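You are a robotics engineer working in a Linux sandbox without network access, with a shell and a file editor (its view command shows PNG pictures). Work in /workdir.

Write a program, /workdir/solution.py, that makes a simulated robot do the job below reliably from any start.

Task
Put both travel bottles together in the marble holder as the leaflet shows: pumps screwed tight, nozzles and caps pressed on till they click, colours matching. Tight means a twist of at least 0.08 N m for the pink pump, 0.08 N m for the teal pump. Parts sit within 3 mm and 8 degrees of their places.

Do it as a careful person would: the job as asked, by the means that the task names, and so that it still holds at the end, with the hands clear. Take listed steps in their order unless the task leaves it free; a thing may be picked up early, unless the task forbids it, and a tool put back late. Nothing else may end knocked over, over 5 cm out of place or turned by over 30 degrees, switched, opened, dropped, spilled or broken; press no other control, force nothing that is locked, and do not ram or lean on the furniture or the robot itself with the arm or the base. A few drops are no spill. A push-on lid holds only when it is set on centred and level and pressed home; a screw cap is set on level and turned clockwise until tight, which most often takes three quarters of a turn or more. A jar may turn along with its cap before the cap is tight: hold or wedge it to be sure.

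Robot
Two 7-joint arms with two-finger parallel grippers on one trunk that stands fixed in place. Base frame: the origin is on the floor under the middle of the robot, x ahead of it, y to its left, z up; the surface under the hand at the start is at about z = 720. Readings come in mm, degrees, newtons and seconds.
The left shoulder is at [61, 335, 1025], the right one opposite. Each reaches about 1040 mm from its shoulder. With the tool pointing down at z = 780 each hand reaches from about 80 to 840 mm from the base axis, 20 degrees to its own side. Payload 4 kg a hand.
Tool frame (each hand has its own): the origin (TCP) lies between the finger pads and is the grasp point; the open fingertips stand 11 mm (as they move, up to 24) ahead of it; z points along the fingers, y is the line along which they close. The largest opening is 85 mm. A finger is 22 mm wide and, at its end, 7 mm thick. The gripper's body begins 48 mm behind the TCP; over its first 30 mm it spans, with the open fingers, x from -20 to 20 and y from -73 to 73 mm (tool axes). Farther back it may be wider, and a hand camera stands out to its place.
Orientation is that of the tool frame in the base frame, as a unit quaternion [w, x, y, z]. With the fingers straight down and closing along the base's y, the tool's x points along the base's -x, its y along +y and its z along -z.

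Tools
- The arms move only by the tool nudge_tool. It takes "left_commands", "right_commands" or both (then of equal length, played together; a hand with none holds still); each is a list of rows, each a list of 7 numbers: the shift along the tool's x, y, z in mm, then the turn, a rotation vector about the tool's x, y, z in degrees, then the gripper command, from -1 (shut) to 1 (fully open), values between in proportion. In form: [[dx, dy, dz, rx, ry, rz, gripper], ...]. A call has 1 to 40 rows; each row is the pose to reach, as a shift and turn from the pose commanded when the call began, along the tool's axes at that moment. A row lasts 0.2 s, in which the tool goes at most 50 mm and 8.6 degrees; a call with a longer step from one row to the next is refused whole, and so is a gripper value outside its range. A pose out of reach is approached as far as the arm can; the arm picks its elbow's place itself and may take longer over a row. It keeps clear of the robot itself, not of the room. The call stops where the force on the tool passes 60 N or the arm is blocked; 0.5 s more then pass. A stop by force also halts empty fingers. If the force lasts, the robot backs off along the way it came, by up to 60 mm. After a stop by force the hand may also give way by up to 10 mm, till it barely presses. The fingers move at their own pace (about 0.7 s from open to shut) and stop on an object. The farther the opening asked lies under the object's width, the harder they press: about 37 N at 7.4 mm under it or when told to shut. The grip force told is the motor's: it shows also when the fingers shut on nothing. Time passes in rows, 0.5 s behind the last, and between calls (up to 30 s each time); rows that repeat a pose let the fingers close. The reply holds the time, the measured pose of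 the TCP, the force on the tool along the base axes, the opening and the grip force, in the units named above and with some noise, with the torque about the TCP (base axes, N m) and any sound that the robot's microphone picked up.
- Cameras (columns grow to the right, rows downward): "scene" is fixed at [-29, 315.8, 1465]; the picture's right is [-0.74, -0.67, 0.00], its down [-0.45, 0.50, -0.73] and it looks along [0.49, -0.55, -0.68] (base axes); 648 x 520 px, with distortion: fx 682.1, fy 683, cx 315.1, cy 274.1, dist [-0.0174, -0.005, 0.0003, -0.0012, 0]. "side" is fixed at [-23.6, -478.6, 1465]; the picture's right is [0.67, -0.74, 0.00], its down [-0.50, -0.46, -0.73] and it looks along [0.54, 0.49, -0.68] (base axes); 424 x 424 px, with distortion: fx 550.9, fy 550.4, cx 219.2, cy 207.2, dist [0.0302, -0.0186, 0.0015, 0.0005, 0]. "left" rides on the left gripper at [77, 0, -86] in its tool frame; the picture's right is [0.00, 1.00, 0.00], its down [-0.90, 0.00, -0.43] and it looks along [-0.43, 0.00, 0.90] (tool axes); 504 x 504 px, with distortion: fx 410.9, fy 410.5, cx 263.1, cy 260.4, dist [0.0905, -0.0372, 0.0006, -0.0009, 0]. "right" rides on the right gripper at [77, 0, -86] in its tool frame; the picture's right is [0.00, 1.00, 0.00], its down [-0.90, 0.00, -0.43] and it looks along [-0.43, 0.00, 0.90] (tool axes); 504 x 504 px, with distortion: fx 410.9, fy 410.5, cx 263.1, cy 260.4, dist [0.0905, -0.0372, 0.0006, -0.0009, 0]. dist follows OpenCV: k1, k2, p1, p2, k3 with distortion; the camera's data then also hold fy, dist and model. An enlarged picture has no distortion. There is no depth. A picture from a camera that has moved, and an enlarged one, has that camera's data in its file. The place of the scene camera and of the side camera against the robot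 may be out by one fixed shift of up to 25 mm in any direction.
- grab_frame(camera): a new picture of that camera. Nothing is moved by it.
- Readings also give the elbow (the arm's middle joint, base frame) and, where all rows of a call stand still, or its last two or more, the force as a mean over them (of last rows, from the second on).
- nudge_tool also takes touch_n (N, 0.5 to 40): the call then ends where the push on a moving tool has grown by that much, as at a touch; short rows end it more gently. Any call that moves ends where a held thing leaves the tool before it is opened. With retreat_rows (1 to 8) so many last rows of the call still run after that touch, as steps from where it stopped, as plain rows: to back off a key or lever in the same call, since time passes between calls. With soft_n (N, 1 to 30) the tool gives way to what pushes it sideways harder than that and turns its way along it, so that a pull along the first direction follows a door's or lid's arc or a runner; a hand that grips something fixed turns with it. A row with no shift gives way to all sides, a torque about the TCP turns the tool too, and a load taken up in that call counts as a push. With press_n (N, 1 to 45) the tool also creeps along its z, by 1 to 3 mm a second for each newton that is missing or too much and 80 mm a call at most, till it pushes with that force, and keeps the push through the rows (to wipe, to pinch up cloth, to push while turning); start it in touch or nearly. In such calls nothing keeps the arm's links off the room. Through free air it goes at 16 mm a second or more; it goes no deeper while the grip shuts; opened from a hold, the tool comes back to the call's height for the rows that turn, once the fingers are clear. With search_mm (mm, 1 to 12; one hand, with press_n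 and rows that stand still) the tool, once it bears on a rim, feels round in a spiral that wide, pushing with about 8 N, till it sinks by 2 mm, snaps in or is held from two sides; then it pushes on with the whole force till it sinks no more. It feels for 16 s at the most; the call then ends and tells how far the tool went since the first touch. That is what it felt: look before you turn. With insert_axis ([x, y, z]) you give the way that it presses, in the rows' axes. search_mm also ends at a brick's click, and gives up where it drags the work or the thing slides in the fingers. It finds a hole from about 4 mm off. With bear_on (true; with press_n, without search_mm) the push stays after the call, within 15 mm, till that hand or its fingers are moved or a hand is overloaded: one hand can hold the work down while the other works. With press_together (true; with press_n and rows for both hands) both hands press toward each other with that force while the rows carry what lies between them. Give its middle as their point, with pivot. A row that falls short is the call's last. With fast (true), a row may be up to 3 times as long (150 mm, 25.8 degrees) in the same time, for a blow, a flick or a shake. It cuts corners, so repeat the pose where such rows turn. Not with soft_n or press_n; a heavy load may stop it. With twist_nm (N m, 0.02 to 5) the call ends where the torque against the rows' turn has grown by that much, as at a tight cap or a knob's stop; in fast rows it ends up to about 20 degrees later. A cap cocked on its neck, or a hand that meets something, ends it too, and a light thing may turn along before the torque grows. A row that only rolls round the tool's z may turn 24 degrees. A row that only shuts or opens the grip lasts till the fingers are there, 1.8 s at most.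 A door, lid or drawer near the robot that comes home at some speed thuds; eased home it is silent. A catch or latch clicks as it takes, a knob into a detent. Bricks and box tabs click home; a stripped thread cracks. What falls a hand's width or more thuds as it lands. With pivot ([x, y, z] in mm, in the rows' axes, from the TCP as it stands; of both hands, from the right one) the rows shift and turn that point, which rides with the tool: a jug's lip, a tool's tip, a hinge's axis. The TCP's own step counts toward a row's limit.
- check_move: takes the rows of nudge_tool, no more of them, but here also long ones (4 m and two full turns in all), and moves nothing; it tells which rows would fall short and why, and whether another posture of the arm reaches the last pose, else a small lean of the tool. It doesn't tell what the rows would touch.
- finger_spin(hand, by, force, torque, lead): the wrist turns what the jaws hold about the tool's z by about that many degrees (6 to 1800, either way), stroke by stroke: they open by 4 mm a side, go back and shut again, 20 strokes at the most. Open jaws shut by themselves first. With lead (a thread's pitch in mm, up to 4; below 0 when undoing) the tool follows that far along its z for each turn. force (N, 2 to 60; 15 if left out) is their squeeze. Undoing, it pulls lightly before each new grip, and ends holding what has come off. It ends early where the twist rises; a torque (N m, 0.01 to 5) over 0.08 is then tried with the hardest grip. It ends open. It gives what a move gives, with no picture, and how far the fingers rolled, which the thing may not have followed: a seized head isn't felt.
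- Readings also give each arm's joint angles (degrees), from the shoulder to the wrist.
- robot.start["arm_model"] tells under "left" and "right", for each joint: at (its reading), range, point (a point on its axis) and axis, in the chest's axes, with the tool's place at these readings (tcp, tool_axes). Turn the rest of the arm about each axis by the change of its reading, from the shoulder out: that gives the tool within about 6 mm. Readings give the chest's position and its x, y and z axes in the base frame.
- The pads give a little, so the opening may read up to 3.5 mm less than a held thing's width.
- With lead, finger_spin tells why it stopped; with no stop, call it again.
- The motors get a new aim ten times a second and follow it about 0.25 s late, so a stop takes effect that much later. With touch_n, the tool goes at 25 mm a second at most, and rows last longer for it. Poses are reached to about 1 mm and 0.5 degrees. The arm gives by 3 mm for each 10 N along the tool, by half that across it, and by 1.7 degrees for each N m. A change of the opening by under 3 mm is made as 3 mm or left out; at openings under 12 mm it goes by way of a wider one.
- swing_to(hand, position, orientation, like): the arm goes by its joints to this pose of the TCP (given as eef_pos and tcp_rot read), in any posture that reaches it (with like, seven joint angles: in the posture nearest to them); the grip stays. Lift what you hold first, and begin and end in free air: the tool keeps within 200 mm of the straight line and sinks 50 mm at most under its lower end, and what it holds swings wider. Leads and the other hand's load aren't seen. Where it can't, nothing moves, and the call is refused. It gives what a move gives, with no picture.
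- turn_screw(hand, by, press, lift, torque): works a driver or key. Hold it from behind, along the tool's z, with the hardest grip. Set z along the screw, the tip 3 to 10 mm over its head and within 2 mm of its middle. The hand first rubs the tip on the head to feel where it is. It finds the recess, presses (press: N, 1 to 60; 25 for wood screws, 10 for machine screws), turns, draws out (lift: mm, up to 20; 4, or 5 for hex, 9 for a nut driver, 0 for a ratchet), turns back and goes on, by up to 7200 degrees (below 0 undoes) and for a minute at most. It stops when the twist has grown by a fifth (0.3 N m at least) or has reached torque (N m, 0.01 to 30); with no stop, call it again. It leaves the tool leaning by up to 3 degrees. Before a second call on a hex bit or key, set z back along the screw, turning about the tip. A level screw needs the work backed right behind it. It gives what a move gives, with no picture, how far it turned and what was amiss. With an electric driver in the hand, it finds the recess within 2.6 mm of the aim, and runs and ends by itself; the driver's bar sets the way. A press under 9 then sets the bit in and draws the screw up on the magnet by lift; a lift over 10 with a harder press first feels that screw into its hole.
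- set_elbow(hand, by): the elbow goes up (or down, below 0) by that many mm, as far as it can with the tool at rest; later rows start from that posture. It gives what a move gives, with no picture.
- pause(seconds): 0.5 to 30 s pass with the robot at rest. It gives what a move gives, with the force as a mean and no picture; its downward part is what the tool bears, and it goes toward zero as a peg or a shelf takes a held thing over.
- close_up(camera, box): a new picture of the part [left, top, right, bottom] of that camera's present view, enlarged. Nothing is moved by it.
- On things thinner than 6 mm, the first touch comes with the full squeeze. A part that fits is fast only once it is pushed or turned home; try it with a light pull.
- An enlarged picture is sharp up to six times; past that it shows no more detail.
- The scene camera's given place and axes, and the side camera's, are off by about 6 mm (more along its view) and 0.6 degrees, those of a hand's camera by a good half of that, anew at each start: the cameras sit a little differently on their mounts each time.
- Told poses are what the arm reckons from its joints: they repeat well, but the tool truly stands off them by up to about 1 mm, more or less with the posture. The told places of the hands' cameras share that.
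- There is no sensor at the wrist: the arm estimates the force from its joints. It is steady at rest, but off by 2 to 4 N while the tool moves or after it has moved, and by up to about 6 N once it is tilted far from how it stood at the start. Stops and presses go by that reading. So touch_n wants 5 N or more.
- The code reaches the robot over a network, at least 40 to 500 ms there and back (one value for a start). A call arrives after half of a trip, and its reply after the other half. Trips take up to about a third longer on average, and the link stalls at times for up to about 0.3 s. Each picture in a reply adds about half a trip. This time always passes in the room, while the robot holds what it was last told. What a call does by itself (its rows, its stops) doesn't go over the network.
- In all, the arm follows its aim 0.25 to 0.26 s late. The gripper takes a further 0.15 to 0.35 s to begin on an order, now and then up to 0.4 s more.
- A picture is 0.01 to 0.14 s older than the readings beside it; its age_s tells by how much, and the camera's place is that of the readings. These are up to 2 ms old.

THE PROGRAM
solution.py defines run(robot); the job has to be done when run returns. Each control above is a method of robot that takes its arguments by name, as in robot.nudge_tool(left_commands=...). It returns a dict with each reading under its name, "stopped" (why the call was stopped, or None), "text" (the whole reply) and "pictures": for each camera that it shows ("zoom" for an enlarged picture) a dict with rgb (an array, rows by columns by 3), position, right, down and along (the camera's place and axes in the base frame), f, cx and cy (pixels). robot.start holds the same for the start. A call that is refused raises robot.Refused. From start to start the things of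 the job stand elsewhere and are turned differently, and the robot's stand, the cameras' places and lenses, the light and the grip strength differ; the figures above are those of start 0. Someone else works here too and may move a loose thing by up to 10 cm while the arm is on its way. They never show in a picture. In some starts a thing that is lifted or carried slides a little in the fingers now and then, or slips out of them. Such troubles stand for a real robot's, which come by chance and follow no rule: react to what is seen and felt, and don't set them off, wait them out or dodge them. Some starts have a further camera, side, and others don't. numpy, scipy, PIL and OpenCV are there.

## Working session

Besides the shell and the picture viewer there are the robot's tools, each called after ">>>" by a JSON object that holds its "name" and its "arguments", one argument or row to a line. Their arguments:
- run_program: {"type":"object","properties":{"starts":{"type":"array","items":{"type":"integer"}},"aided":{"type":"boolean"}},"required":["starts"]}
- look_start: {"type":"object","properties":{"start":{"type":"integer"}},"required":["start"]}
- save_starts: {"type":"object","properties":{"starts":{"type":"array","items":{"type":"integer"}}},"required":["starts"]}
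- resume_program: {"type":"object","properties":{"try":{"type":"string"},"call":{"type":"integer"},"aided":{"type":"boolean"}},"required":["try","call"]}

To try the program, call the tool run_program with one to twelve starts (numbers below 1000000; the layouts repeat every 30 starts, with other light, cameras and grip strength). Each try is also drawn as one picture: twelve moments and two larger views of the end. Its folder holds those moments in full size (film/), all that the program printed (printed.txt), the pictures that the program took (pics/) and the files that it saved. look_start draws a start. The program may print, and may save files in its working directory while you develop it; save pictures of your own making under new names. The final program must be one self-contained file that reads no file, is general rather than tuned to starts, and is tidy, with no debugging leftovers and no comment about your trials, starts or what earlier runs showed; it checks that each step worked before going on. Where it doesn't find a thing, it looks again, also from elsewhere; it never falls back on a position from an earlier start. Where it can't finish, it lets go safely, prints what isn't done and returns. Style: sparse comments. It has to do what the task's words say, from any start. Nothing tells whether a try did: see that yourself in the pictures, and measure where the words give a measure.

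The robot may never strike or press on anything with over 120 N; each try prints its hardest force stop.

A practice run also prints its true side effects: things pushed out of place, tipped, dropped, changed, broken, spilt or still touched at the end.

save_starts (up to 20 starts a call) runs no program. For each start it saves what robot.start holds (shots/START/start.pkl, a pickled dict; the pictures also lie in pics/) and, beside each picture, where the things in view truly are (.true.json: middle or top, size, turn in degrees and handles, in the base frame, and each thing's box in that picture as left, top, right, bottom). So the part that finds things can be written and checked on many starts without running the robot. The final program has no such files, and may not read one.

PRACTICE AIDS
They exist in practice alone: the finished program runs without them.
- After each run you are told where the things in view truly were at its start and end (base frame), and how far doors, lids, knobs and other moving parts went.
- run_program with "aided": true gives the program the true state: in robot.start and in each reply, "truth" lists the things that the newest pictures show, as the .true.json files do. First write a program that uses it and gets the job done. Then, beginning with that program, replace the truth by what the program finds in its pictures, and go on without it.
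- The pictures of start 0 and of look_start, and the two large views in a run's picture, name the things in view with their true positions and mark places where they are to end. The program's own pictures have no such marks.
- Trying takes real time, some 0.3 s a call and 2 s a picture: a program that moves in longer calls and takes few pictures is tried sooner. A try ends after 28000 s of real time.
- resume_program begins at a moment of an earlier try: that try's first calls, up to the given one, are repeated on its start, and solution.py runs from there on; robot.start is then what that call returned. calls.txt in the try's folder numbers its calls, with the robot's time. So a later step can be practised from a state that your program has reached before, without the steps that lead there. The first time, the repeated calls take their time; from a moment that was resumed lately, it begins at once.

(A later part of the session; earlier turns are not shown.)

```bash
cd /workdir; sed -n 480,800p src/d_job.py
```

```text
            yaw += wrap(part.yaw - yaw, 90)
        pose = hand.wind(grasp.grip.placing(part.p, yaw, grasp.pose.tilt + grasp.grip.pitch))
        hand.move(pose.moved(UP * 33))
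        hand.reach(pose, part)
        hand.set_opening(grasp.grip.width - 4.5)
        if abs(hand.read("grip_width") - grasp.grip.width + .5) > 2.2:
            raise Trouble(f"the fingers missed the {part}")
        R, p = hand.measured()
        hand.part, hand.grip = part, grasp.grip._replace(offset=(part.p - p) @ R * [1, 0, 1])
        part.hidden_below = -np.inf
        return True

    def release(self, hand):
        part = hand.part
        there = hand.grip.carrying(part, *hand.measured())
        part.R, part.p = there.R, there.p
        opening, hand.part, hand.grip = hand.grip.width + 10, None, None
        hand.set_opening(opening)
        hand.move(hand.pose.moved(UP * 25), 12)
        hand.rise()

    def put_down(self, hand, onward=True):
        part, grip = hand.part, hand.grip
        tilt = np.sign(grip.pitch) * 90 * np.ceil((abs(grip.pitch) - 47) / 90)
        if part.kind == "pump":
            tilt = np.copysign(90, grip.pitch)
        pose = self.free_place(hand, part, grip, tilt, onward)
        hand.travel(pose.at_height(hand.cruise(pose.tilt)))
        pose = hand.wind(pose)
        hand.move(pose.moved(UP * 35), 25)
        hand.lower(pose.moved(-UP * 1), 6)
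        self.release(hand)
        part.R = turned(pose.yaw + grip.skew, tilt)
        part.p[2] = TABLE + part.height

    def make_room(self, part):
        """Moves aside what keeps the fingers from a part."""
        others = [t for key, t in self.things.items() if t is not part and key not in self.placed
                  and t.kind != "holder" and norm(t.p - part.p) < 130]
        blockers = [t for t in others if self.loose_grasp(part, ignore=[t])] or others
        for thing in sorted(blockers, key=lambda t: norm(t.p - part.p)):
            grasp = self.loose_grasp(thing)
            if not grasp:
                continue
            self.use(grasp.hand)
            if not self.pick(thing, grasp, self.loose_grasp):
                return
            if thing.kind == "rest":
                return self.slide_rest(grasp.hand, part)
            return self.put_down(grasp.hand)
        raise Trouble(f"there is no way to take the {part}")

    def slide_rest(self, hand, part):
        rest = hand.part
        skin_ = rest.place(rest.shape.skin)[:, :2]
        others = cKDTree(self.obstacles(rest.p, (rest,))[:, :2])
        blocked = cKDTree(part.place(part.shape.solids[0])[:, :2])
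        shifts = [turned(yaw)[:, 0] * far for yaw in YAWS for far in (22, 32)]

        def merit(shift):
            scrape = min(others.query(skin_ + shift[:2] * s)[0].min() for s in (.5, 1))
            return min(blocked.query(skin_ + shift[:2])[0].min(), 30) + 5 * min(scrape, 5) - norm(shift) / 4

        shift = max(shifts, key=merit)
        hand.move(hand.pose.moved(UP * 2), 5)
        hand.move(hand.pose.moved(shift), 5)
        hand.lower(hand.pose.moved(-UP * 3), 6)
        self.release(hand)
        rest.R, rest.p[2] = turned(rest.yaw), TABLE + rest.shape.foot

    def fetch(self, key):
        """Takes a part so that it can go to its place, by way of a free spot if it must."""
        for _ in range(10):
            if key not in self.things:
                self.search(key)
            part = self.things[key]
            direct = self.direct_grasp(part)
            grasp = direct or self.loose_grasp(part)
            if not grasp:
                self.make_room(part)
            elif not grasp.hand.lens.calibrated:
                self.use(grasp.hand)
            else:
                self.use(grasp.hand)
                if not self.pick(part, grasp, self.direct_grasp if direct else self.loose_grasp):
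                    continue
                if direct and not part.toppled:
                    return grasp.hand
                self.put_down(grasp.hand)
        raise Trouble(f"the {' '.join(key)} could not be brought within reach")

    def set_on(self, hand):
        """Lines the held part up with its place and lowers it till it rests there."""
        part, looks = hand.part, 0
        stack = self.stack(part.colour)
        for attempt in range(5):
            ways = self.seat_poses(hand, part, hand.grip)
            if not ways:
                raise Trouble(f"the {part} can't be set on as it is held")
            _, yaw, hover = ways[0]
            hand.travel(hover)
            view = hand.look_at_load()
            self.check_grip(hand, view)
            if stack and hover.tilt < -15:
                seen = self.check_from_side(hand, view, stack) or looks
            else:
                seen = self.check_holder([view], part.colour)
            if not seen:
                if looks == 2:
                    break
                self.find_holder(hand, part.colour)
                looks += 1
                continue
            if part.kind == "pump":
                self.check_tube(hand, view)
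            if part.kind == "bottle":
                yaw += wrap(self.holder.yaw - yaw, 90)
            pose = hand.wind(hand.grip.placing(self.seat(part, RESTS_AT[part.kind]), yaw))
            height = pose.p[2] + FIRST_CONTACT[part.kind] - RESTS_AT[part.kind] + 7
            hand.move(pose.at_height(max(height + 5, hand.cruise(pose.tilt))), 20)
            for shift in nudges(part.kind, yaw, attempt - looks):
                hand.move(pose.moved(shift).at_height(height), 20)
                if self.work_in(hand, pose.moved(shift)):
                    return
                height = hand.touched[2] + 5
                hand.move(hand.pose.at_height(height), 5)
            if not self.lift_off(hand):
                return
        raise Trouble(f"the {part} would not go into its place")

    def work_in(self, hand, pose):
        """Lowers the held part; tells whether it went in rather than landing on a rim."""
        kind, hand.heard = hand.part.kind, ""
        if hand.lower(pose.moved(-UP * 2.5), 7) > 2.5 + SLACK[kind]:
            return False
        if kind in PUSH_FITS:
            hand.set_opening(0)
        # a nozzle's socket is shallow: only sinking under a light push shows that the stem is in it
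        return kind != "nozzle" or hand.push(17) or hand.pose.p[2] < hand.touched[2] - .6

    def above(self, hand, part, point, opening):
        """The handiest pose with the fingers straight down at a point over a bottle."""
        points = self.obstacles(part.p, self.stack(part.colour))
        return hand.wind(max((Pose(point, yaw, 0.0) for yaw in YAWS), key=lambda p: hand.ease(p) +
                             clearance(p, opening, points) - abs(hand.wind(p).yaw - hand.pose.yaw) / 30))

    def hold_on_top(self, hand, part, middle, bite):
        """Puts the open fingers round the part on a bottle."""
        point = middle + UP * (fingertip(width(part)) - bite)
        pose = self.above(hand, part, point, width(part) + 14)
        hand.travel(pose.at_height(hand.cruise(0)))
        hand.set_opening(width(part) + 14)
        hand.reach(pose, part)

    def screw(self, hand, pump):
        """Runs the pump down its thread and tightens it; tells whether it resisted enough."""
        self.hold_on_top(hand, pump, self.seat(pump, min(pump.p[2], PUMP_LOOSE)), 3.5)
        lowest = SEATED["pump"] + fingertip(width(pump)) - 5.5
        far = bool(pump.p[2] > PUMP_LOOSE - 1.5)
        for by, torque in [(720, .15)] * far + [(360, .08)] * 3:
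            reply = hand.call("finger_spin", hand=hand.side, by=by, force=15, torque=torque, lead=3)
            hand.reckon()
            hand.opening = width(pump) + 12
            if reply.get("stopped") or hand.pose.p[2] < lowest:
                break
        felt = 0
        for _ in range(8):
            torque = self.tighten(hand, pump)
            felt += torque * (torque > TORQUE_NOISE)
            if felt > TIGHT:
                break
        hand.rise()
        pump.p[2] = SEATED["pump"]
        return felt > TIGHT

    def tighten(self, hand, pump):
        """One hard twist with the holder pressed to the table; the torque is read as it drops on letting go."""
        pose = self.above(hand, pump, self.seat(pump, SEATED["pump"] + fingertip(width(pump)) - 2.5), width(pump) + 12)
        hand.move(pose.moved(UP * 12))
        hand.reach(pose, pump)
        hand.set_opening(0)
        turns = [0, 0, 0, 3, 6, 9, 12, 15, 15, 15]
        hand.send([[0, 0, 0, 0, 0, turn] for turn in turns], press_n=13, twist_nm=.7)
        torque = hand.read("moment")[2]
        hand.set_opening(width(pump) + 12)
        hand.reckon()
        return abs(torque - hand.read("moment")[2])

    def press_from_above(self, hand, part):
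        pose = self.above(hand, part, part.p + UP * (part.shape.foot + fingertip(0)), 0)
        hand.travel(pose.at_height(hand.cruise(0) + 15))
        hand.set_opening(0)
        hand.lower(pose.moved(-UP * 3), 6)
        hand.heard = ""
        clicked = hand.push(22, 33, 45, 45)
        hand.rise()
        return clicked

    def mount(self, key):
        self.current, kind, fast = key, key[1], False
        tops = [t.place(t.shape.skin)[:, 2].max() for t in self.things.values()]
        for hand in self.hands:
            hand.skyline = np.clip(max(tops) + 15, TABLE + 95, SKYLINE)
        if key not in self.placed:
            hand = self.fetch(key)
            self.set_on(hand)
            fast = kind in PUSH_FITS and hand.push(22, 33, 45)
            self.placed.add(key)
            self.release(hand)
        part = self.things[key]
        part.hidden_below = TABLE + 25
        hand = min(self.hands, key=lambda h: (not self.can_work(h, part), norm(h.pose.p - h.home) < 10))
        self.use(hand)
        for _ in range(4):
            off = self.confirm(hand, part)
            high = part.p[2] - SEATED[kind]
            leeway = 1.2 if kind == "nozzle" and part.p[2] > RESTS_AT[kind] - .7 else 3.5
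            if part.lean > 9 or off > leeway or part.p[2] > RESTS_AT[kind] + SLACK[kind]:
                if self.take_off(hand, part):
                    raise Trouble(f"the {part} sat askew")
            elif kind == "bottle" or fast and high < 2.5:
                part.R, part.p = turned(part.yaw), part.p if kind == "bottle" else self.seat(part, SEATED[kind])
                self.done.add(key)
                return
            fast = self.screw(hand, part) if kind == "pump" else self.press_from_above(hand, part) or high < 1
        raise Trouble(f"the {part} would not go home")

    def take_off(self, hand, part):
        """Takes a part off again; tells whether it came free of its bottle."""
        self.hold_on_top(hand, part, part.p, BITE[part.kind])
        hand.set_opening(width(part) - 4.5)
        if hand.read("grip_width") < width(part) - 3:
            raise Trouble(f"the fingers missed the {part}")
        R, p = hand.measured()
        hand.part, hand.grip = part, Grip((part.p - p) @ R * [1, 0, 1], 0.0, width(part))
        if not self.lift_off(hand):
            self.release(hand)
            return False
        self.placed.discard((part.colour, part.kind))
        return True

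    def lift_off(self, hand):
        """Raises the held part from its place, but lowers it again if the bottle comes along."""
        low, bottle = hand.pose.at_height(hand.touched[2]), self.things[hand.part.colour, "bottle"]
        hand.move(low.moved(UP * 12), 5)
        if hand.part is not bottle:
            view, raised = hand.look_at_load(), copy(bottle)
            raised.p = bottle.p + UP * 12
            if agreement([view], raised, within=1.2) > agreement([view], bottle, within=1.2):
                hand.lower(low)
                return False
        hand.rise()
        return True

    def recover(self):
        """Leaves the hands empty and above everything."""
        for hand in self.hands:
            if hand.part and hand.read("grip_width") > hand.grip.width - 3:
                try:
                    self.put_down(hand, False)
                except Trouble:
                    pass
            part, grip, hand.part, hand.grip = hand.part, hand.grip, None, None
            if hand.pose.p[2] < hand.cruise(hand.pose.tilt) - 3:
                hand.set_opening(max(hand.opening, float(hand.read("grip_width")) + 8))
            hand.rise()
            if not part:
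                continue
            key, spot = (part.colour, part.kind), grip.carrying(part, *hand.measured()).p
            if key == self.current and norm(spot - self.seat(part, spot[2])) < 8:
                part.R, part.p = turned(self.holder.yaw), self.seat(part, RESTS_AT[part.kind])
                self.placed.add(key)
            else:
                self.search(key, np.r_[spot[:2], TABLE])

    def attempt(self, step, *arguments, tries=7):
        for _ in range(tries):
            try:
                step(*arguments)
                return True
            except Trouble as trouble:
                print(f"Retrying: {trouble}")
                try:
                    self.recover()
                except Trouble as trouble:
                    print(f"Retrying: {trouble}")
        return False

    def begin(self):
        for hand in self.hands:
            hand.lift_elbow()
        self.survey()
        if ("marble", "holder") not in self.things:
            raise Trouble("the holder is not in sight")

    def run(self):
        steps = [(colour, kind) for kind in PARTS for colour in COLOURS]
        if self.attempt(self.begin, tries=3):
            for hand in self.hands[::-1]:
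                self.attempt(self.use, hand, tries=1)
            given_up = set()
            for key in steps:
                if key[0] not in given_up and not self.attempt(self.mount, key):
                    given_up.add(key[0])
        for hand in self.hands:
            self.attempt(hand.park, tries=2)
        left = [" ".join(key) for key in steps if key not in self.done]
        print("Not done: " + ", ".join(left) if left else "Both bottles are put together.")


def run(robot):
    Job(robot).run()
```

```bash
cd /workdir; cat src/a_shapes.py; cat dev/replay.py dev/ed.py dev/sum.py dev/lg.sh; ls runs | tail -30
```

```text
"""Puts the two travel bottles together in the marble holder. Lengths in mm, angles in degrees."""
from collections import namedtuple
from copy import copy
from functools import cached_property
from itertools import cycle

import cv2
import numpy as np
from scipy.ndimage import distance_transform_edt, gaussian_filter1d, map_coordinates
from scipy.optimize import least_squares
from scipy.spatial import cKDTree
from scipy.spatial.transform import Rotation

TABLE = 720.0
UP, LEVEL = np.array([0.0, 0.0, 1.0]), np.array([1.0, 1.0, 0.0])
COLOURS = ("pink", "teal")


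class Trouble(Exception):
    """A step did not work; it may be tried again."""


def spin(vector):
    return Rotation.from_rotvec(vector, degrees=True).as_matrix()


def rotvec(R):
    return Rotation.from_matrix(R).as_rotvec(degrees=True)


def turned(yaw, tilt=0.0):
    """A tilt about y, then a turn about z."""
    a, b = np.radians([yaw, tilt])
    ca, sa, cb, sb = np.cos(a), np.sin(a), np.cos(b), np.sin(b)
    return np.array([[ca * cb, -sa, ca * sb], [sa * cb, ca, sa * sb], [-sb, 0, cb]])


def bearing(v):
    return np.degrees(np.arctan2(v[1], v[0]))


def wrap(angle, period=360):
    return (angle + period / 2) % period - period / 2


def norm(v):
    return np.linalg.norm(v, axis=-1)


def unit(v):
    return v / (norm(v)[..., None] + 1e-12)


# ---------------------------------------------------------------- shapes

def cylinder(r, low, high, bevel=0.0):
    a = np.linspace(0, 2 * np.pi, 48, endpoint=False)
    rings = [(r, low), (r, high - bevel)] + [(r - .3 * bevel, high - .3 * bevel), (r - bevel, high)] * (bevel > 0)
    return np.vstack([np.c_[s * np.cos(a), s * np.sin(a), np.full(48, z)] for s, z in rings])


def block(a, b, low, high, corner=0.0):
    points = np.array([[i * (a - corner), j * (b - corner), z]
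                       for i in (1, -1) for j in (1, -1) for z in (low + corner, high - corner)])
    if corner:
        around = unit(np.mgrid[-1:2, -1:2, -1:2].reshape(3, -1).T.astype(float))
        points = (points[:, None] + corner * around).reshape(-1, 3)
    return points


def skin(a, b, low, high, round_=False):
    """Points on the surface of a block or a cylinder, for collision checks."""
    axes = [np.linspace(lo, hi, int((hi - lo) / 4) + 2) for lo, hi in ((-a, a), (-b, b), (low, high))]
    P = np.stack(np.meshgrid(*axes), -1).reshape(-1, 3)
    P = P[(abs(P[:, 0]) == a) | (abs(P[:, 1]) == b) | (P[:, 2] == low) | (P[:, 2] == high)]
    if round_:
        P[:, :2] = unit(P[:, :2]) * abs(P[:, :2]).max(1)[:, None]
    return P


# solids: the coloured convex pieces; foot and radius: height of the origin standing and lying;
# standing and lying: the turns about the vertical that look different
Kind = namedtuple("Kind", "solids skin foot radius standing lying")
KINDS = {
    "bottle": Kind([block(17, 17, -29, 29, 3), cylinder(8.6, 29, 41, 1.5)],
                   np.vstack([skin(17, 17, -29, 29), skin(9, 9, 29, 41, True)]),
                   29, 17, range(0, 90, 15), range(0, 360, 20)),
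    "pump": Kind([cylinder(13.45, -8.35, 8.35)],
                 np.vstack([skin(13.5, 13.5, -8.4, 8.4, True), skin(10, 10, 8.4, 14.6, True),
                            skin(2.2, 2.2, -56.5, 22.5, True)]),
                 56.5, 13.45, (), range(0, 180, 10)),
    "nozzle": Kind([cylinder(7.9, -7.5, 7.5, 1)], skin(8, 8, -7.5, 7.5, True), 7.5, 7.9, (0,), range(0, 180, 15)),
    "cap": Kind([cylinder(13.45, -13.25, 13.25, 1.3)], skin(13.5, 13.5, -13.25, 13.25, True),
                13.25, 13.45, (0,), range(0, 180, 15)),
    "label": Kind([block(20, 4.5, 0, 0)], None, 27.2, 0, range(0, 180, 10), ()),
    "holder": Kind([], skin(72, 34, -27.2, 0), 27.2, 34, (), ()),
    "rest": Kind([block(50, 24, -29, 29, 1)], skin(50, 24, -29, 29), 29, 24, range(0, 180, 10), ()),
}
PARTS = ("bottle", "pump", "nozzle", "cap")
PUSH_FITS = ("nozzle", "cap")
FERRULE = cylinder(10, 8.35, 14.6)
TUBE = np.outer(np.arange(24, 56, 3), -UP)
END_RINGS = {"cap": (3, 6, 8, 12), "nozzle": (.5, 1, 1.5, 5)}
POCKET = {"pink": np.array([-40.0, 0, 0]), "teal": np.array([40.0, 0, 0])}
LABEL = np.array([0.0, -26, 0])
SEATED = {"bottle": TABLE + 37, "pump": TABLE + 74, "nozzle": TABLE + 96, "cap": TABLE + 96}
PUMP_LOOSE = TABLE + 82


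class Thing:
    def __init__(self, colour, kind, R, p):
        self.colour, self.kind, self.shape = colour, kind, KINDS[kind]
        self.R, self.p = np.array(R, float), np.array(p, float)
        self.hidden_below = -np.inf

    def __str__(self):
        return f"{self.colour} {self.kind}"

    def at(self, R, p):
        return Thing(self.colour, self.kind, R, p)

    def place(self, points):
        return points @ self.R.T + self.p

    def solids(self):
        if self.kind == "holder":
            return [(c, self.place(KINDS["label"].solids[0] + POCKET[c] + LABEL)) for c in COLOURS]
        solids = [(self.colour, s) for s in self.shape.solids] + [("wood", FERRULE)] * (self.kind == "pump")
        return [(c, np.maximum(self.place(s), [-np.inf, -np.inf, self.hidden_below])) for c, s in solids]

    @property
    def lying(self):
        return abs(self.R[2, 2]) < .5

    @property
    def height(self):
        """Of the origin, over what the thing rests on."""
        return self.shape.radius if self.lying else self.shape.foot

    @property
    def toppled(self):
        return self.kind != "pump" and self.lean > 45

    @property
    def yaw(self):
        return bearing(self.R[:, 2 if self.lying else 0])

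    @property
    def lean(self):
        return np.degrees(np.arccos(np.clip(self.R[2, 2], -1, 1)))


def poses_of(things):
    return [(t, t.R, t.p) for t in things]


def restore(poses):
    for thing, R, p in poses:
        thing.R, thing.p = R, p


"""replay(run, n): runs the current code against the recorded replies till call n; gives the job"""
exec(open('/workdir/dev/rec.py').read().split("if __name__")[0])
class Halt(BaseException): pass
class Replay:
    class Refused(Exception): pass
    def __init__(s,R,n): s.R=R; s.i=0; s.n=n; s.start=R[0][2]
    def __getattr__(s,name):
        def f(**k):
            s.i+=1
            if s.i>s.n or s.i>=len(s.R) or s.R[s.i][0]!=name: print('halt at',s.i,name); raise Halt
            return s.R[s.i][2]
        return f
def replay(run,n):
    R,d=load(run); job=Job(Replay(R,n))
    try: job.run()
    except Halt: pass
    return job,R
def sub(p,pairs):
    p='/workdir/src/'+p if '/' not in p else p
    s=open(p).read()
    for a,b in pairs:
        assert s.count(a)==1,(p,s.count(a),a)
        s=s.replace(a,b)
    open(p,'w').write(s)
def method(p,name,new):
    import re
    p='/workdir/src/'+p; s=open(p).read()
    m=re.search(r'^( *)def '+name+r'\(.*?(?=\n\n+(?:\1)?[^\s]|\Z)',s,re.S|re.M)
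    assert m and len(re.findall(r'def '+name+r'\(',s))==1,name
    s=s[:m.start()]+new.strip('\n')+s[m.end():]
    open(p,'w').write(s if s.endswith('\n') else s+'\n')
import sys,re,glob
for pat in sys.argv[1:]:
  for d in sorted(glob.glob(f'/workdir/runs/{pat}')):
    out=[]; lines=open(d+'/log.txt').read().split('\n'); cur=''
    for j,l in enumerate(lines):
        s=l.strip()
        if s.startswith('mount'): m=re.search(r'\[(\w)\w+, ?(\w{3})',s); out.append(f' | {m[1]}{m[2]}:')
        elif s.startswith('pick'): out.append('P')
        elif s.startswith('put_down'): out.append('d')
        elif s.startswith('make_room'): out.append('R')
        elif s.startswith('search'): out.append('?')
        elif s.startswith('survey') and out: out.append('SURVEY')
        elif s.startswith('find_holder'): out.append('h')
        elif s.startswith('check_grip'):
            a=re.findall(r':(\d?\.\d+)',lines[j+1]); out.append('g'+''.join(a))
        elif s.startswith('work_in'): out.append('w')
        elif s.startswith('inspect'): out.append('i')
        elif s.startswith('take_off'): out.append('OFF')
        elif s.startswith('press_from_above'): out.append('A')
        elif s.startswith('!!'): out.append(f'[{s[3:60]}]')
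        elif 'finger_spin' in s: out.append('s'+re.search(r"rolled': '(\d+)",s)[1]+('!' if "'stopped'" in s else '')+' ')
        elif 'twist_nm' in s:
            a=float(re.search(r'Mz (\S+)',s)[1]); b=float(re.search(r'Mz (\S+)',lines[j+1])[1]); out.append(f't{abs(a-b):.2f}'+('!' if "'stopped'" in s else ''))
        elif 'press_n' in s and 'heard' in s: out.append(' '+re.search(r"heard': '(\w+)",s)[1]+re.search(r"press_n': (\d+)",s)[1])
        elif 'heard' in s: out.append('<'+re.search(r"heard': '(\w+)",s)[1]+'>')
    print(d.split('/')[-1],''.join(out),lines[-2][:20])
#!/bin/bash
# lg.sh run [from-call] [lines]  : log without plain moves
f=/workdir/runs/$1/log.txt
if [ -n "$2" ]; then awk -v n="#$2" 'found||$2==n{found=1;print}' $f | grep -v " pic$" | head -${3:-60} | sed 's/, /,/g; s/stopped in row/row/; s/the force on the tool changed by as much as was asked/TOUCH/' | cut -c1-${4:-200}
else grep -v "^ *\. " $f | sed 's/, /,/g' | cut -c1-170; fi
026_start22
026_start9
027_start12
027_start13
027_start14
027_start16
027_start17
027_start18
027_start21
027_start23
027_start25
027_start26
027_start27
027_start28
028_start21
028_start23
029_start23
030_start23
031_start31
031_start32
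031_start35
031_start36
031_start38
031_start39
031_start40
031_start41
031_start49
031_start52
031_start54
031_start59
```

```bash
cd /workdir; grep -n "other arm" runs/*/log.txt | cut -c1-260 | head -20; python dev/sum.py '031*' | cut -c1-900; cat dev/debug.py | head -80
```

```text
runs/027_start18/log.txt:346:  . #231  l {'touch_n': 8} 536.7 [267.6, -91.5, 847.0] F [-0.4, -2.2, -0.4] Mz -0.01 w 41.2 J [62, 68, -46, 64, 56, 110, -168] {'left hand out of reach, approached as far as the arm can': 'row 8 (row 8: the arm would meet the other
runs/031_start39/log.txt:298:  . #199  l {'touch_n': 8} 461.4 [287.2, -192.9, 854.6] F [0.3, -2.1, -1.2] Mz 0.25 w 40.8 J [73, 60, -23, 59, 48, 90, -137] {'left hand out of reach, approached as far as the arm can': 'row 6 (row 6: the arm would meet the other a
runs/031_start39/log.txt:311:  . #206  l {'touch_n': 8} 469.3 [287.8, -192.9, 854.2] F [0.1, -1.3, -0.6] Mz 0.29 w 40.8 J [73, 59, -22, 60, 48, 89, -136] {'left hand out of reach, approached as far as the arm can': 'row 5 (row 5: the arm would meet the other a
runs/031_start39/log.txt:324:  . #213  l {'touch_n': 8} 477.2 [287.9, -192.4, 853.8] F [1.0, -1.4, -0.9] Mz 0.24 w 40.8 J [73, 60, -22, 60, 47, 89, -136] {'left hand out of reach, approached as far as the arm can': 'row 6 (row 6: the arm would meet the other a
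runs/031_start39/log.txt:337:  . #220  l {'touch_n': 8} 485.3 [287.2, -193.0, 853.2] F [0.7, -1.5, 0.0] Mz 0.1 w 40.8 J [73, 60, -23, 60, 48, 89, -137] {'left hand out of reach, approached as far as the arm can': 'row 6 (row 6: the arm would meet the other arm
runs/031_start39/log.txt:350:  . #227  l {'touch_n': 8} 493.2 [287.8, -193.0, 854.1] F [1.1, -2.1, -1.7] Mz 0.24 w 40.8 J [73, 60, -23, 60, 48, 89, -136] {'left hand out of reach, approached as far as the arm can': 'row 5 (row 5: the arm would meet the other a
runs/031_start39/log.txt:363:  . #234  l {'touch_n': 8} 501.5 [287.0, -192.6, 853.1] F [1.4, -1.7, -1.0] Mz 0.27 w 40.8 J [73, 60, -22, 59, 47, 89, -137] {'left hand out of reach, approached as far as the arm can': 'row 6 (row 6: the arm would meet the other a
runs/031_start39/log.txt:376:  . #241  l {'touch_n': 8} 509.6 [287.5, -193.2, 854.4] F [0.2, -1.7, -0.6] Mz 0.0 w 40.8 J [73, 59, -22, 60, 47, 89, -136] {'left hand out of reach, approached as far as the arm can': 'row 5 (row 5: the arm would meet the other ar
031_start31  | pbot:Pg.78wi | tbot:Pg.65wi | ppum:PdPg.77wis720 s156! t0.25t0.40i | tpum:PdPg1.00wis720 s151! t0.53i | pnoz:Pg.97w snap33i | tnoz:Pg.83w snap33i | pcap:Pg.98w snap33i | tcap:Pg.73w snap22i end 689s
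031_start32  | pbot:Pg1.00wi | tbot:Pg.95wi | ppum:Pg.93wis720 s144! t0.42i | tpum:Pg1.00wis720 s164! t0.42i | pnoz:Pg.87w snap22i | tnoz:Pg.93w snap22i | pcap:P[the pink cap slipped out of the fingers]? | pcap:Pg.98w snap33i | tcap:Pg.97w snap22i end 691s
031_start35  | pbot:P[the pink bottle slipped out of the fingers]? | pbot:PdPdPg.83wi | tbot:Pg.96wi | ppum:Pg.95wis720 s166! t0.26t0.00!t0.25i | tpum:RPPdPg.82wis720 s136! t0.32t0.35i | pnoz:Pg1.00w snap33i | tnoz:Pg.87ww snap33i | pcap:Pg.98w snap33i | tcap:Pg1.00w snap22i end 836s
031_start36  | pbot:Pg1.00wi | tbot:Pg.98wi | ppum:PdPg.85wis720 s166! t0.54i | tpum:PdPg.90wis720 s156! t0.09t0.34t0.28i | pnoz:Pg.68w snap33i | tnoz:Pg.66w snap33i | pcap:Pg.78w snap22i | tcap:Pg.90w snap22i end 717s
031_start38  | pbot:Pg.96wi | tbot:Pg.52wi | ppum:Pg.97wis720 s164! t0.38i | tpum:PdP[the teal pump slipped out of the fingers]? | tpum:PdPg1.00wis720 s151! t0.40i | pnoz:Pg1.00w snap22i | tnoz:Pg.94w snap33i | pcap:Pg.98w snap22i | tcap:Pg1.00w snap22i end 691s
031_start39  | pbot:Pg.93wi | tbot:Pg.71wi | ppum:Pg.90wis720 s166! t0.18t0.42i | tpum:P?P[the hand met something at the teal pump] | tpum:P[the hand met something at the teal pump] | tpum:P[the hand met something at the teal pump] | tpum:P[the hand met something at the teal pump] | tpum:P[the hand met something at the teal pump] | tpum:P[the hand met something at the teal pump] | tpum:P[the hand met something at the teal pump] | pnoz:Pg.97w snap33i | pcap:Pg.98w snap33i end 475s
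031_start40  | pbot:Pg.79wi | tbot:Pg.64wi | ppum:Pg1.00wis720 s167! t0.56i | tpum:Pg.92hg.93wih[the holder is not in sight] | tpum:is720 s167! t0.42i | pnoz:Pg1.00w snap33i | tnoz:Pg.87w snap33i | pcap:Pg.95w snap22i | tcap:Pg.90w snap22i end 662s
031_start41  | pbot:Pg.99wi | tbot:Pg.55wi | ppum:PdPg.98wis720 s166! t0.30t0.51i | tpum:Pg.93wis720 s166! t0.45i | pnoz:Pg.97w snap33i | tnoz:Pg.93ww snap33i | pcap:Pg.97w snap22i | tcap:Pg1.00w snap22i end 686s
031_start49  | pbot:Pg.64wi | tbot:Pg.71wi | ppum:Pg.95wis720 s147! t0.43i | tpum:P?PdPg1.00wis720 s151! t0.21t0.50i | pnoz:Pg.60w snap22i | tnoz:Pg.94w snap33i | pcap:Pg.98w snap33i | tcap:Pg.66w snap22i end 704s
031_start52  | pbot:Pg.76wi | tbot:Pg.60wi | ppum:PPdPg.87wis360 s360 s151! t0.35i | tpum:Pg.88wis360 s360 s151! t0.49i | pnoz:Pg1.00w snap33i | tnoz:Pg.90w snap33i | pcap:Pg.90w snap33i | tcap:Pg1.00w snap22i end 663s
031_start54  | pbot:Pg.65wi | tbot:P[the teal bottle slipped out of the fingers]? | tbot:Pg.77wi | ppum:PdPg1.00wis720 s152! t0.25t0.44i | tpum:P?PdPg.98hg.91wis720 s170! t0.42i | pnoz:Pg.87w snap33i | tnoz:Pg.90hg1.00w snap33i | pcap:Pd[the pink cap slipped out of the fingers]? | pcap:PPdPdPdPg.89w snap22i | tcap:PdPg.97w snap22i end 961s
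031_start59  | pbot:P[the pink bottle slipped out of the fingers]? | pbot:RPdR[there is no way to take the pink bottle] | pbot:R[there is no way to take the pink bottle] | pbot:R[there is no way to take the pink bottle] | pbot:R[there is no way to take the pink bottle] | pbot:R[there is no way to take the pink bottle] | pbot:R[there is no way to take the pink bottle] | tbot:Pg.86wi | tpum:Pg.95wis720 s136! t0.15t0.16t0.17t0.16t0.18t0.15t0.17i | tnoz:Pg.52w snap33i | tcap:Pg.74w snap22i end 456s


# ======== dev only
import pickle, functools, time, sys
_log=open('log.txt','w'); _rec=open('rec.pkl','wb'); _depth=[0]; _n=[0]; _truth={}
def L(*a):
    print(' '*_depth[0]+' '.join(str(x) for x in a),file=_log,flush=True)
def F(x):
    if isinstance(x,Thing): return f'<{x} {np.round(x.p,1).tolist()} y{x.yaw:.0f} l{x.lean:.1f}>'
    if isinstance(x,Hand): return x.side
    if isinstance(x,Pose): return f'P({np.round(x.p,1).tolist()},{x.yaw:.0f},{x.tilt:.0f})'
    if isinstance(x,Grip): return f'Grip({np.round(x.offset,1).tolist()},{x.pitch:.1f})'
    if isinstance(x,Grasp): return f'G({x.score:.0f},{x.hand.side},{F(x.pose)},{x.opening:.0f})'
    if isinstance(x,View): return 'V'
    if isinstance(x,np.ndarray): return str(np.round(x,1).tolist())
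    if isinstance(x,(float,np.floating)): return f'{x:.2f}'
    if isinstance(x,(list,tuple,set)): return '['+','.join(F(y) for y in x)+']'
    if callable(x): return ''
    return str(x)
def _wrap(cls,name,after=None):
    f=getattr(cls,name)
    @functools.wraps(f)
    def g(self,*a,**k):
        L(f'{name}',*[F(x) for x in a]); _depth[0]+=1
        try:
            r=f(self,*a,**k)
            ex=after(self,*a) if after else ''
            if r is not None or ex: L('->',F(r) if r is not None else '',ex)
            return r
        except Trouble as t:
            if not getattr(t,'seen',0): L('!!',t); t.seen=1
            raise
        finally: _depth[0]-=1
    setattr(cls,name,g)
for _name,_after in dict(survey=lambda s:' '.join(F(t) for t in s.things.values()),search=None,pick=lambda s,p,g,c:F(g.hand.grip),put_down=None,make_room=None,slide_rest=None,set_on=None,work_in=None,search_holder=None,screw=None,confirm=None,tighten=None,press_from_above=None,mount=None,take_off=None,lift_off=None,recover=None,find_holder=None,update=None,
    calibrate=lambda s,h:F(h.lens.error[:3])+str(np.round(h.lens.error[3:],2)),recheck=lambda s,h,p,z:F(p),check_holder=lambda s,v,c:F(s.holder)+F(s.stack(c)[:1]),
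    check_grip=lambda s,h,v:F(h.grip),check_tube=lambda s,h,v:F(h.grip),check_from_side=lambda s,h,v,k:F(k[0]),inspect=lambda s,h,p:F(p)).items():
    if hasattr(Job,_name): _wrap(Job,_name,_after)
_agree=agreement
def agreement(views,thing,*a,**k):
    r=_agree(views,thing,*a,**k); _pend.append(f'{thing.colour[0]}{thing.kind[:3]}:{r:.2f}'.replace('0.','.')); return r
_pend=[]
_L=L
def L(*a):
    if _pend: a=a+('| agree',*_pend); _pend.clear()
    _L(*a)
class _Robot:
    def __init__(s,r): s.r=r; s.start=r.start; s.Refused=r.Refused; s.dump('start',{},r.start)
    def dump(s,name,k,r):
        pickle.dump((name,k,{a:b for a,b in r.items() if a!='text'}),_rec); _rec.flush()
    def __getattr__(s,name):
        def f(**k):
            r=getattr(s.r,name)(**k); _n[0]+=1; s.dump(name,k,r)
            h=k.get('hand') or k.get('camera') or ('left' if 'left_commands' in k else 'right')
            ex={a:str(b)[:110] for a,b in r.items() if b is not None and not a.startswith(('left_','right_','chest','text','truth','pictures','right joints','left joints','stopped in')) and a!='t'}
            o={a:b for a,b in k.items() if 'commands' not in a and a not in('hand','camera')}
            if name in('grab_frame','close_up'): _L(f'. #{_n[0]} pic')
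            else: _L(f'. #{_n[0]}',name if name!='nudge_tool' else '',h[0],o or '',r.get('t'),r.get(h+'_eef_pos'),'F',r.get(h+'_force'),'Mz',r.get(h+'_moment')[2],'w',r.get(h+'_grip_width'),'J',[round(x) for x in r.get(h+'_joint angles')],ex or '')
            return r
        return f
def run(robot):
    t=time.time(); job=Job(_Robot(robot)); job.run(); L('end',f'{time.time()-t:.0f}s')
```

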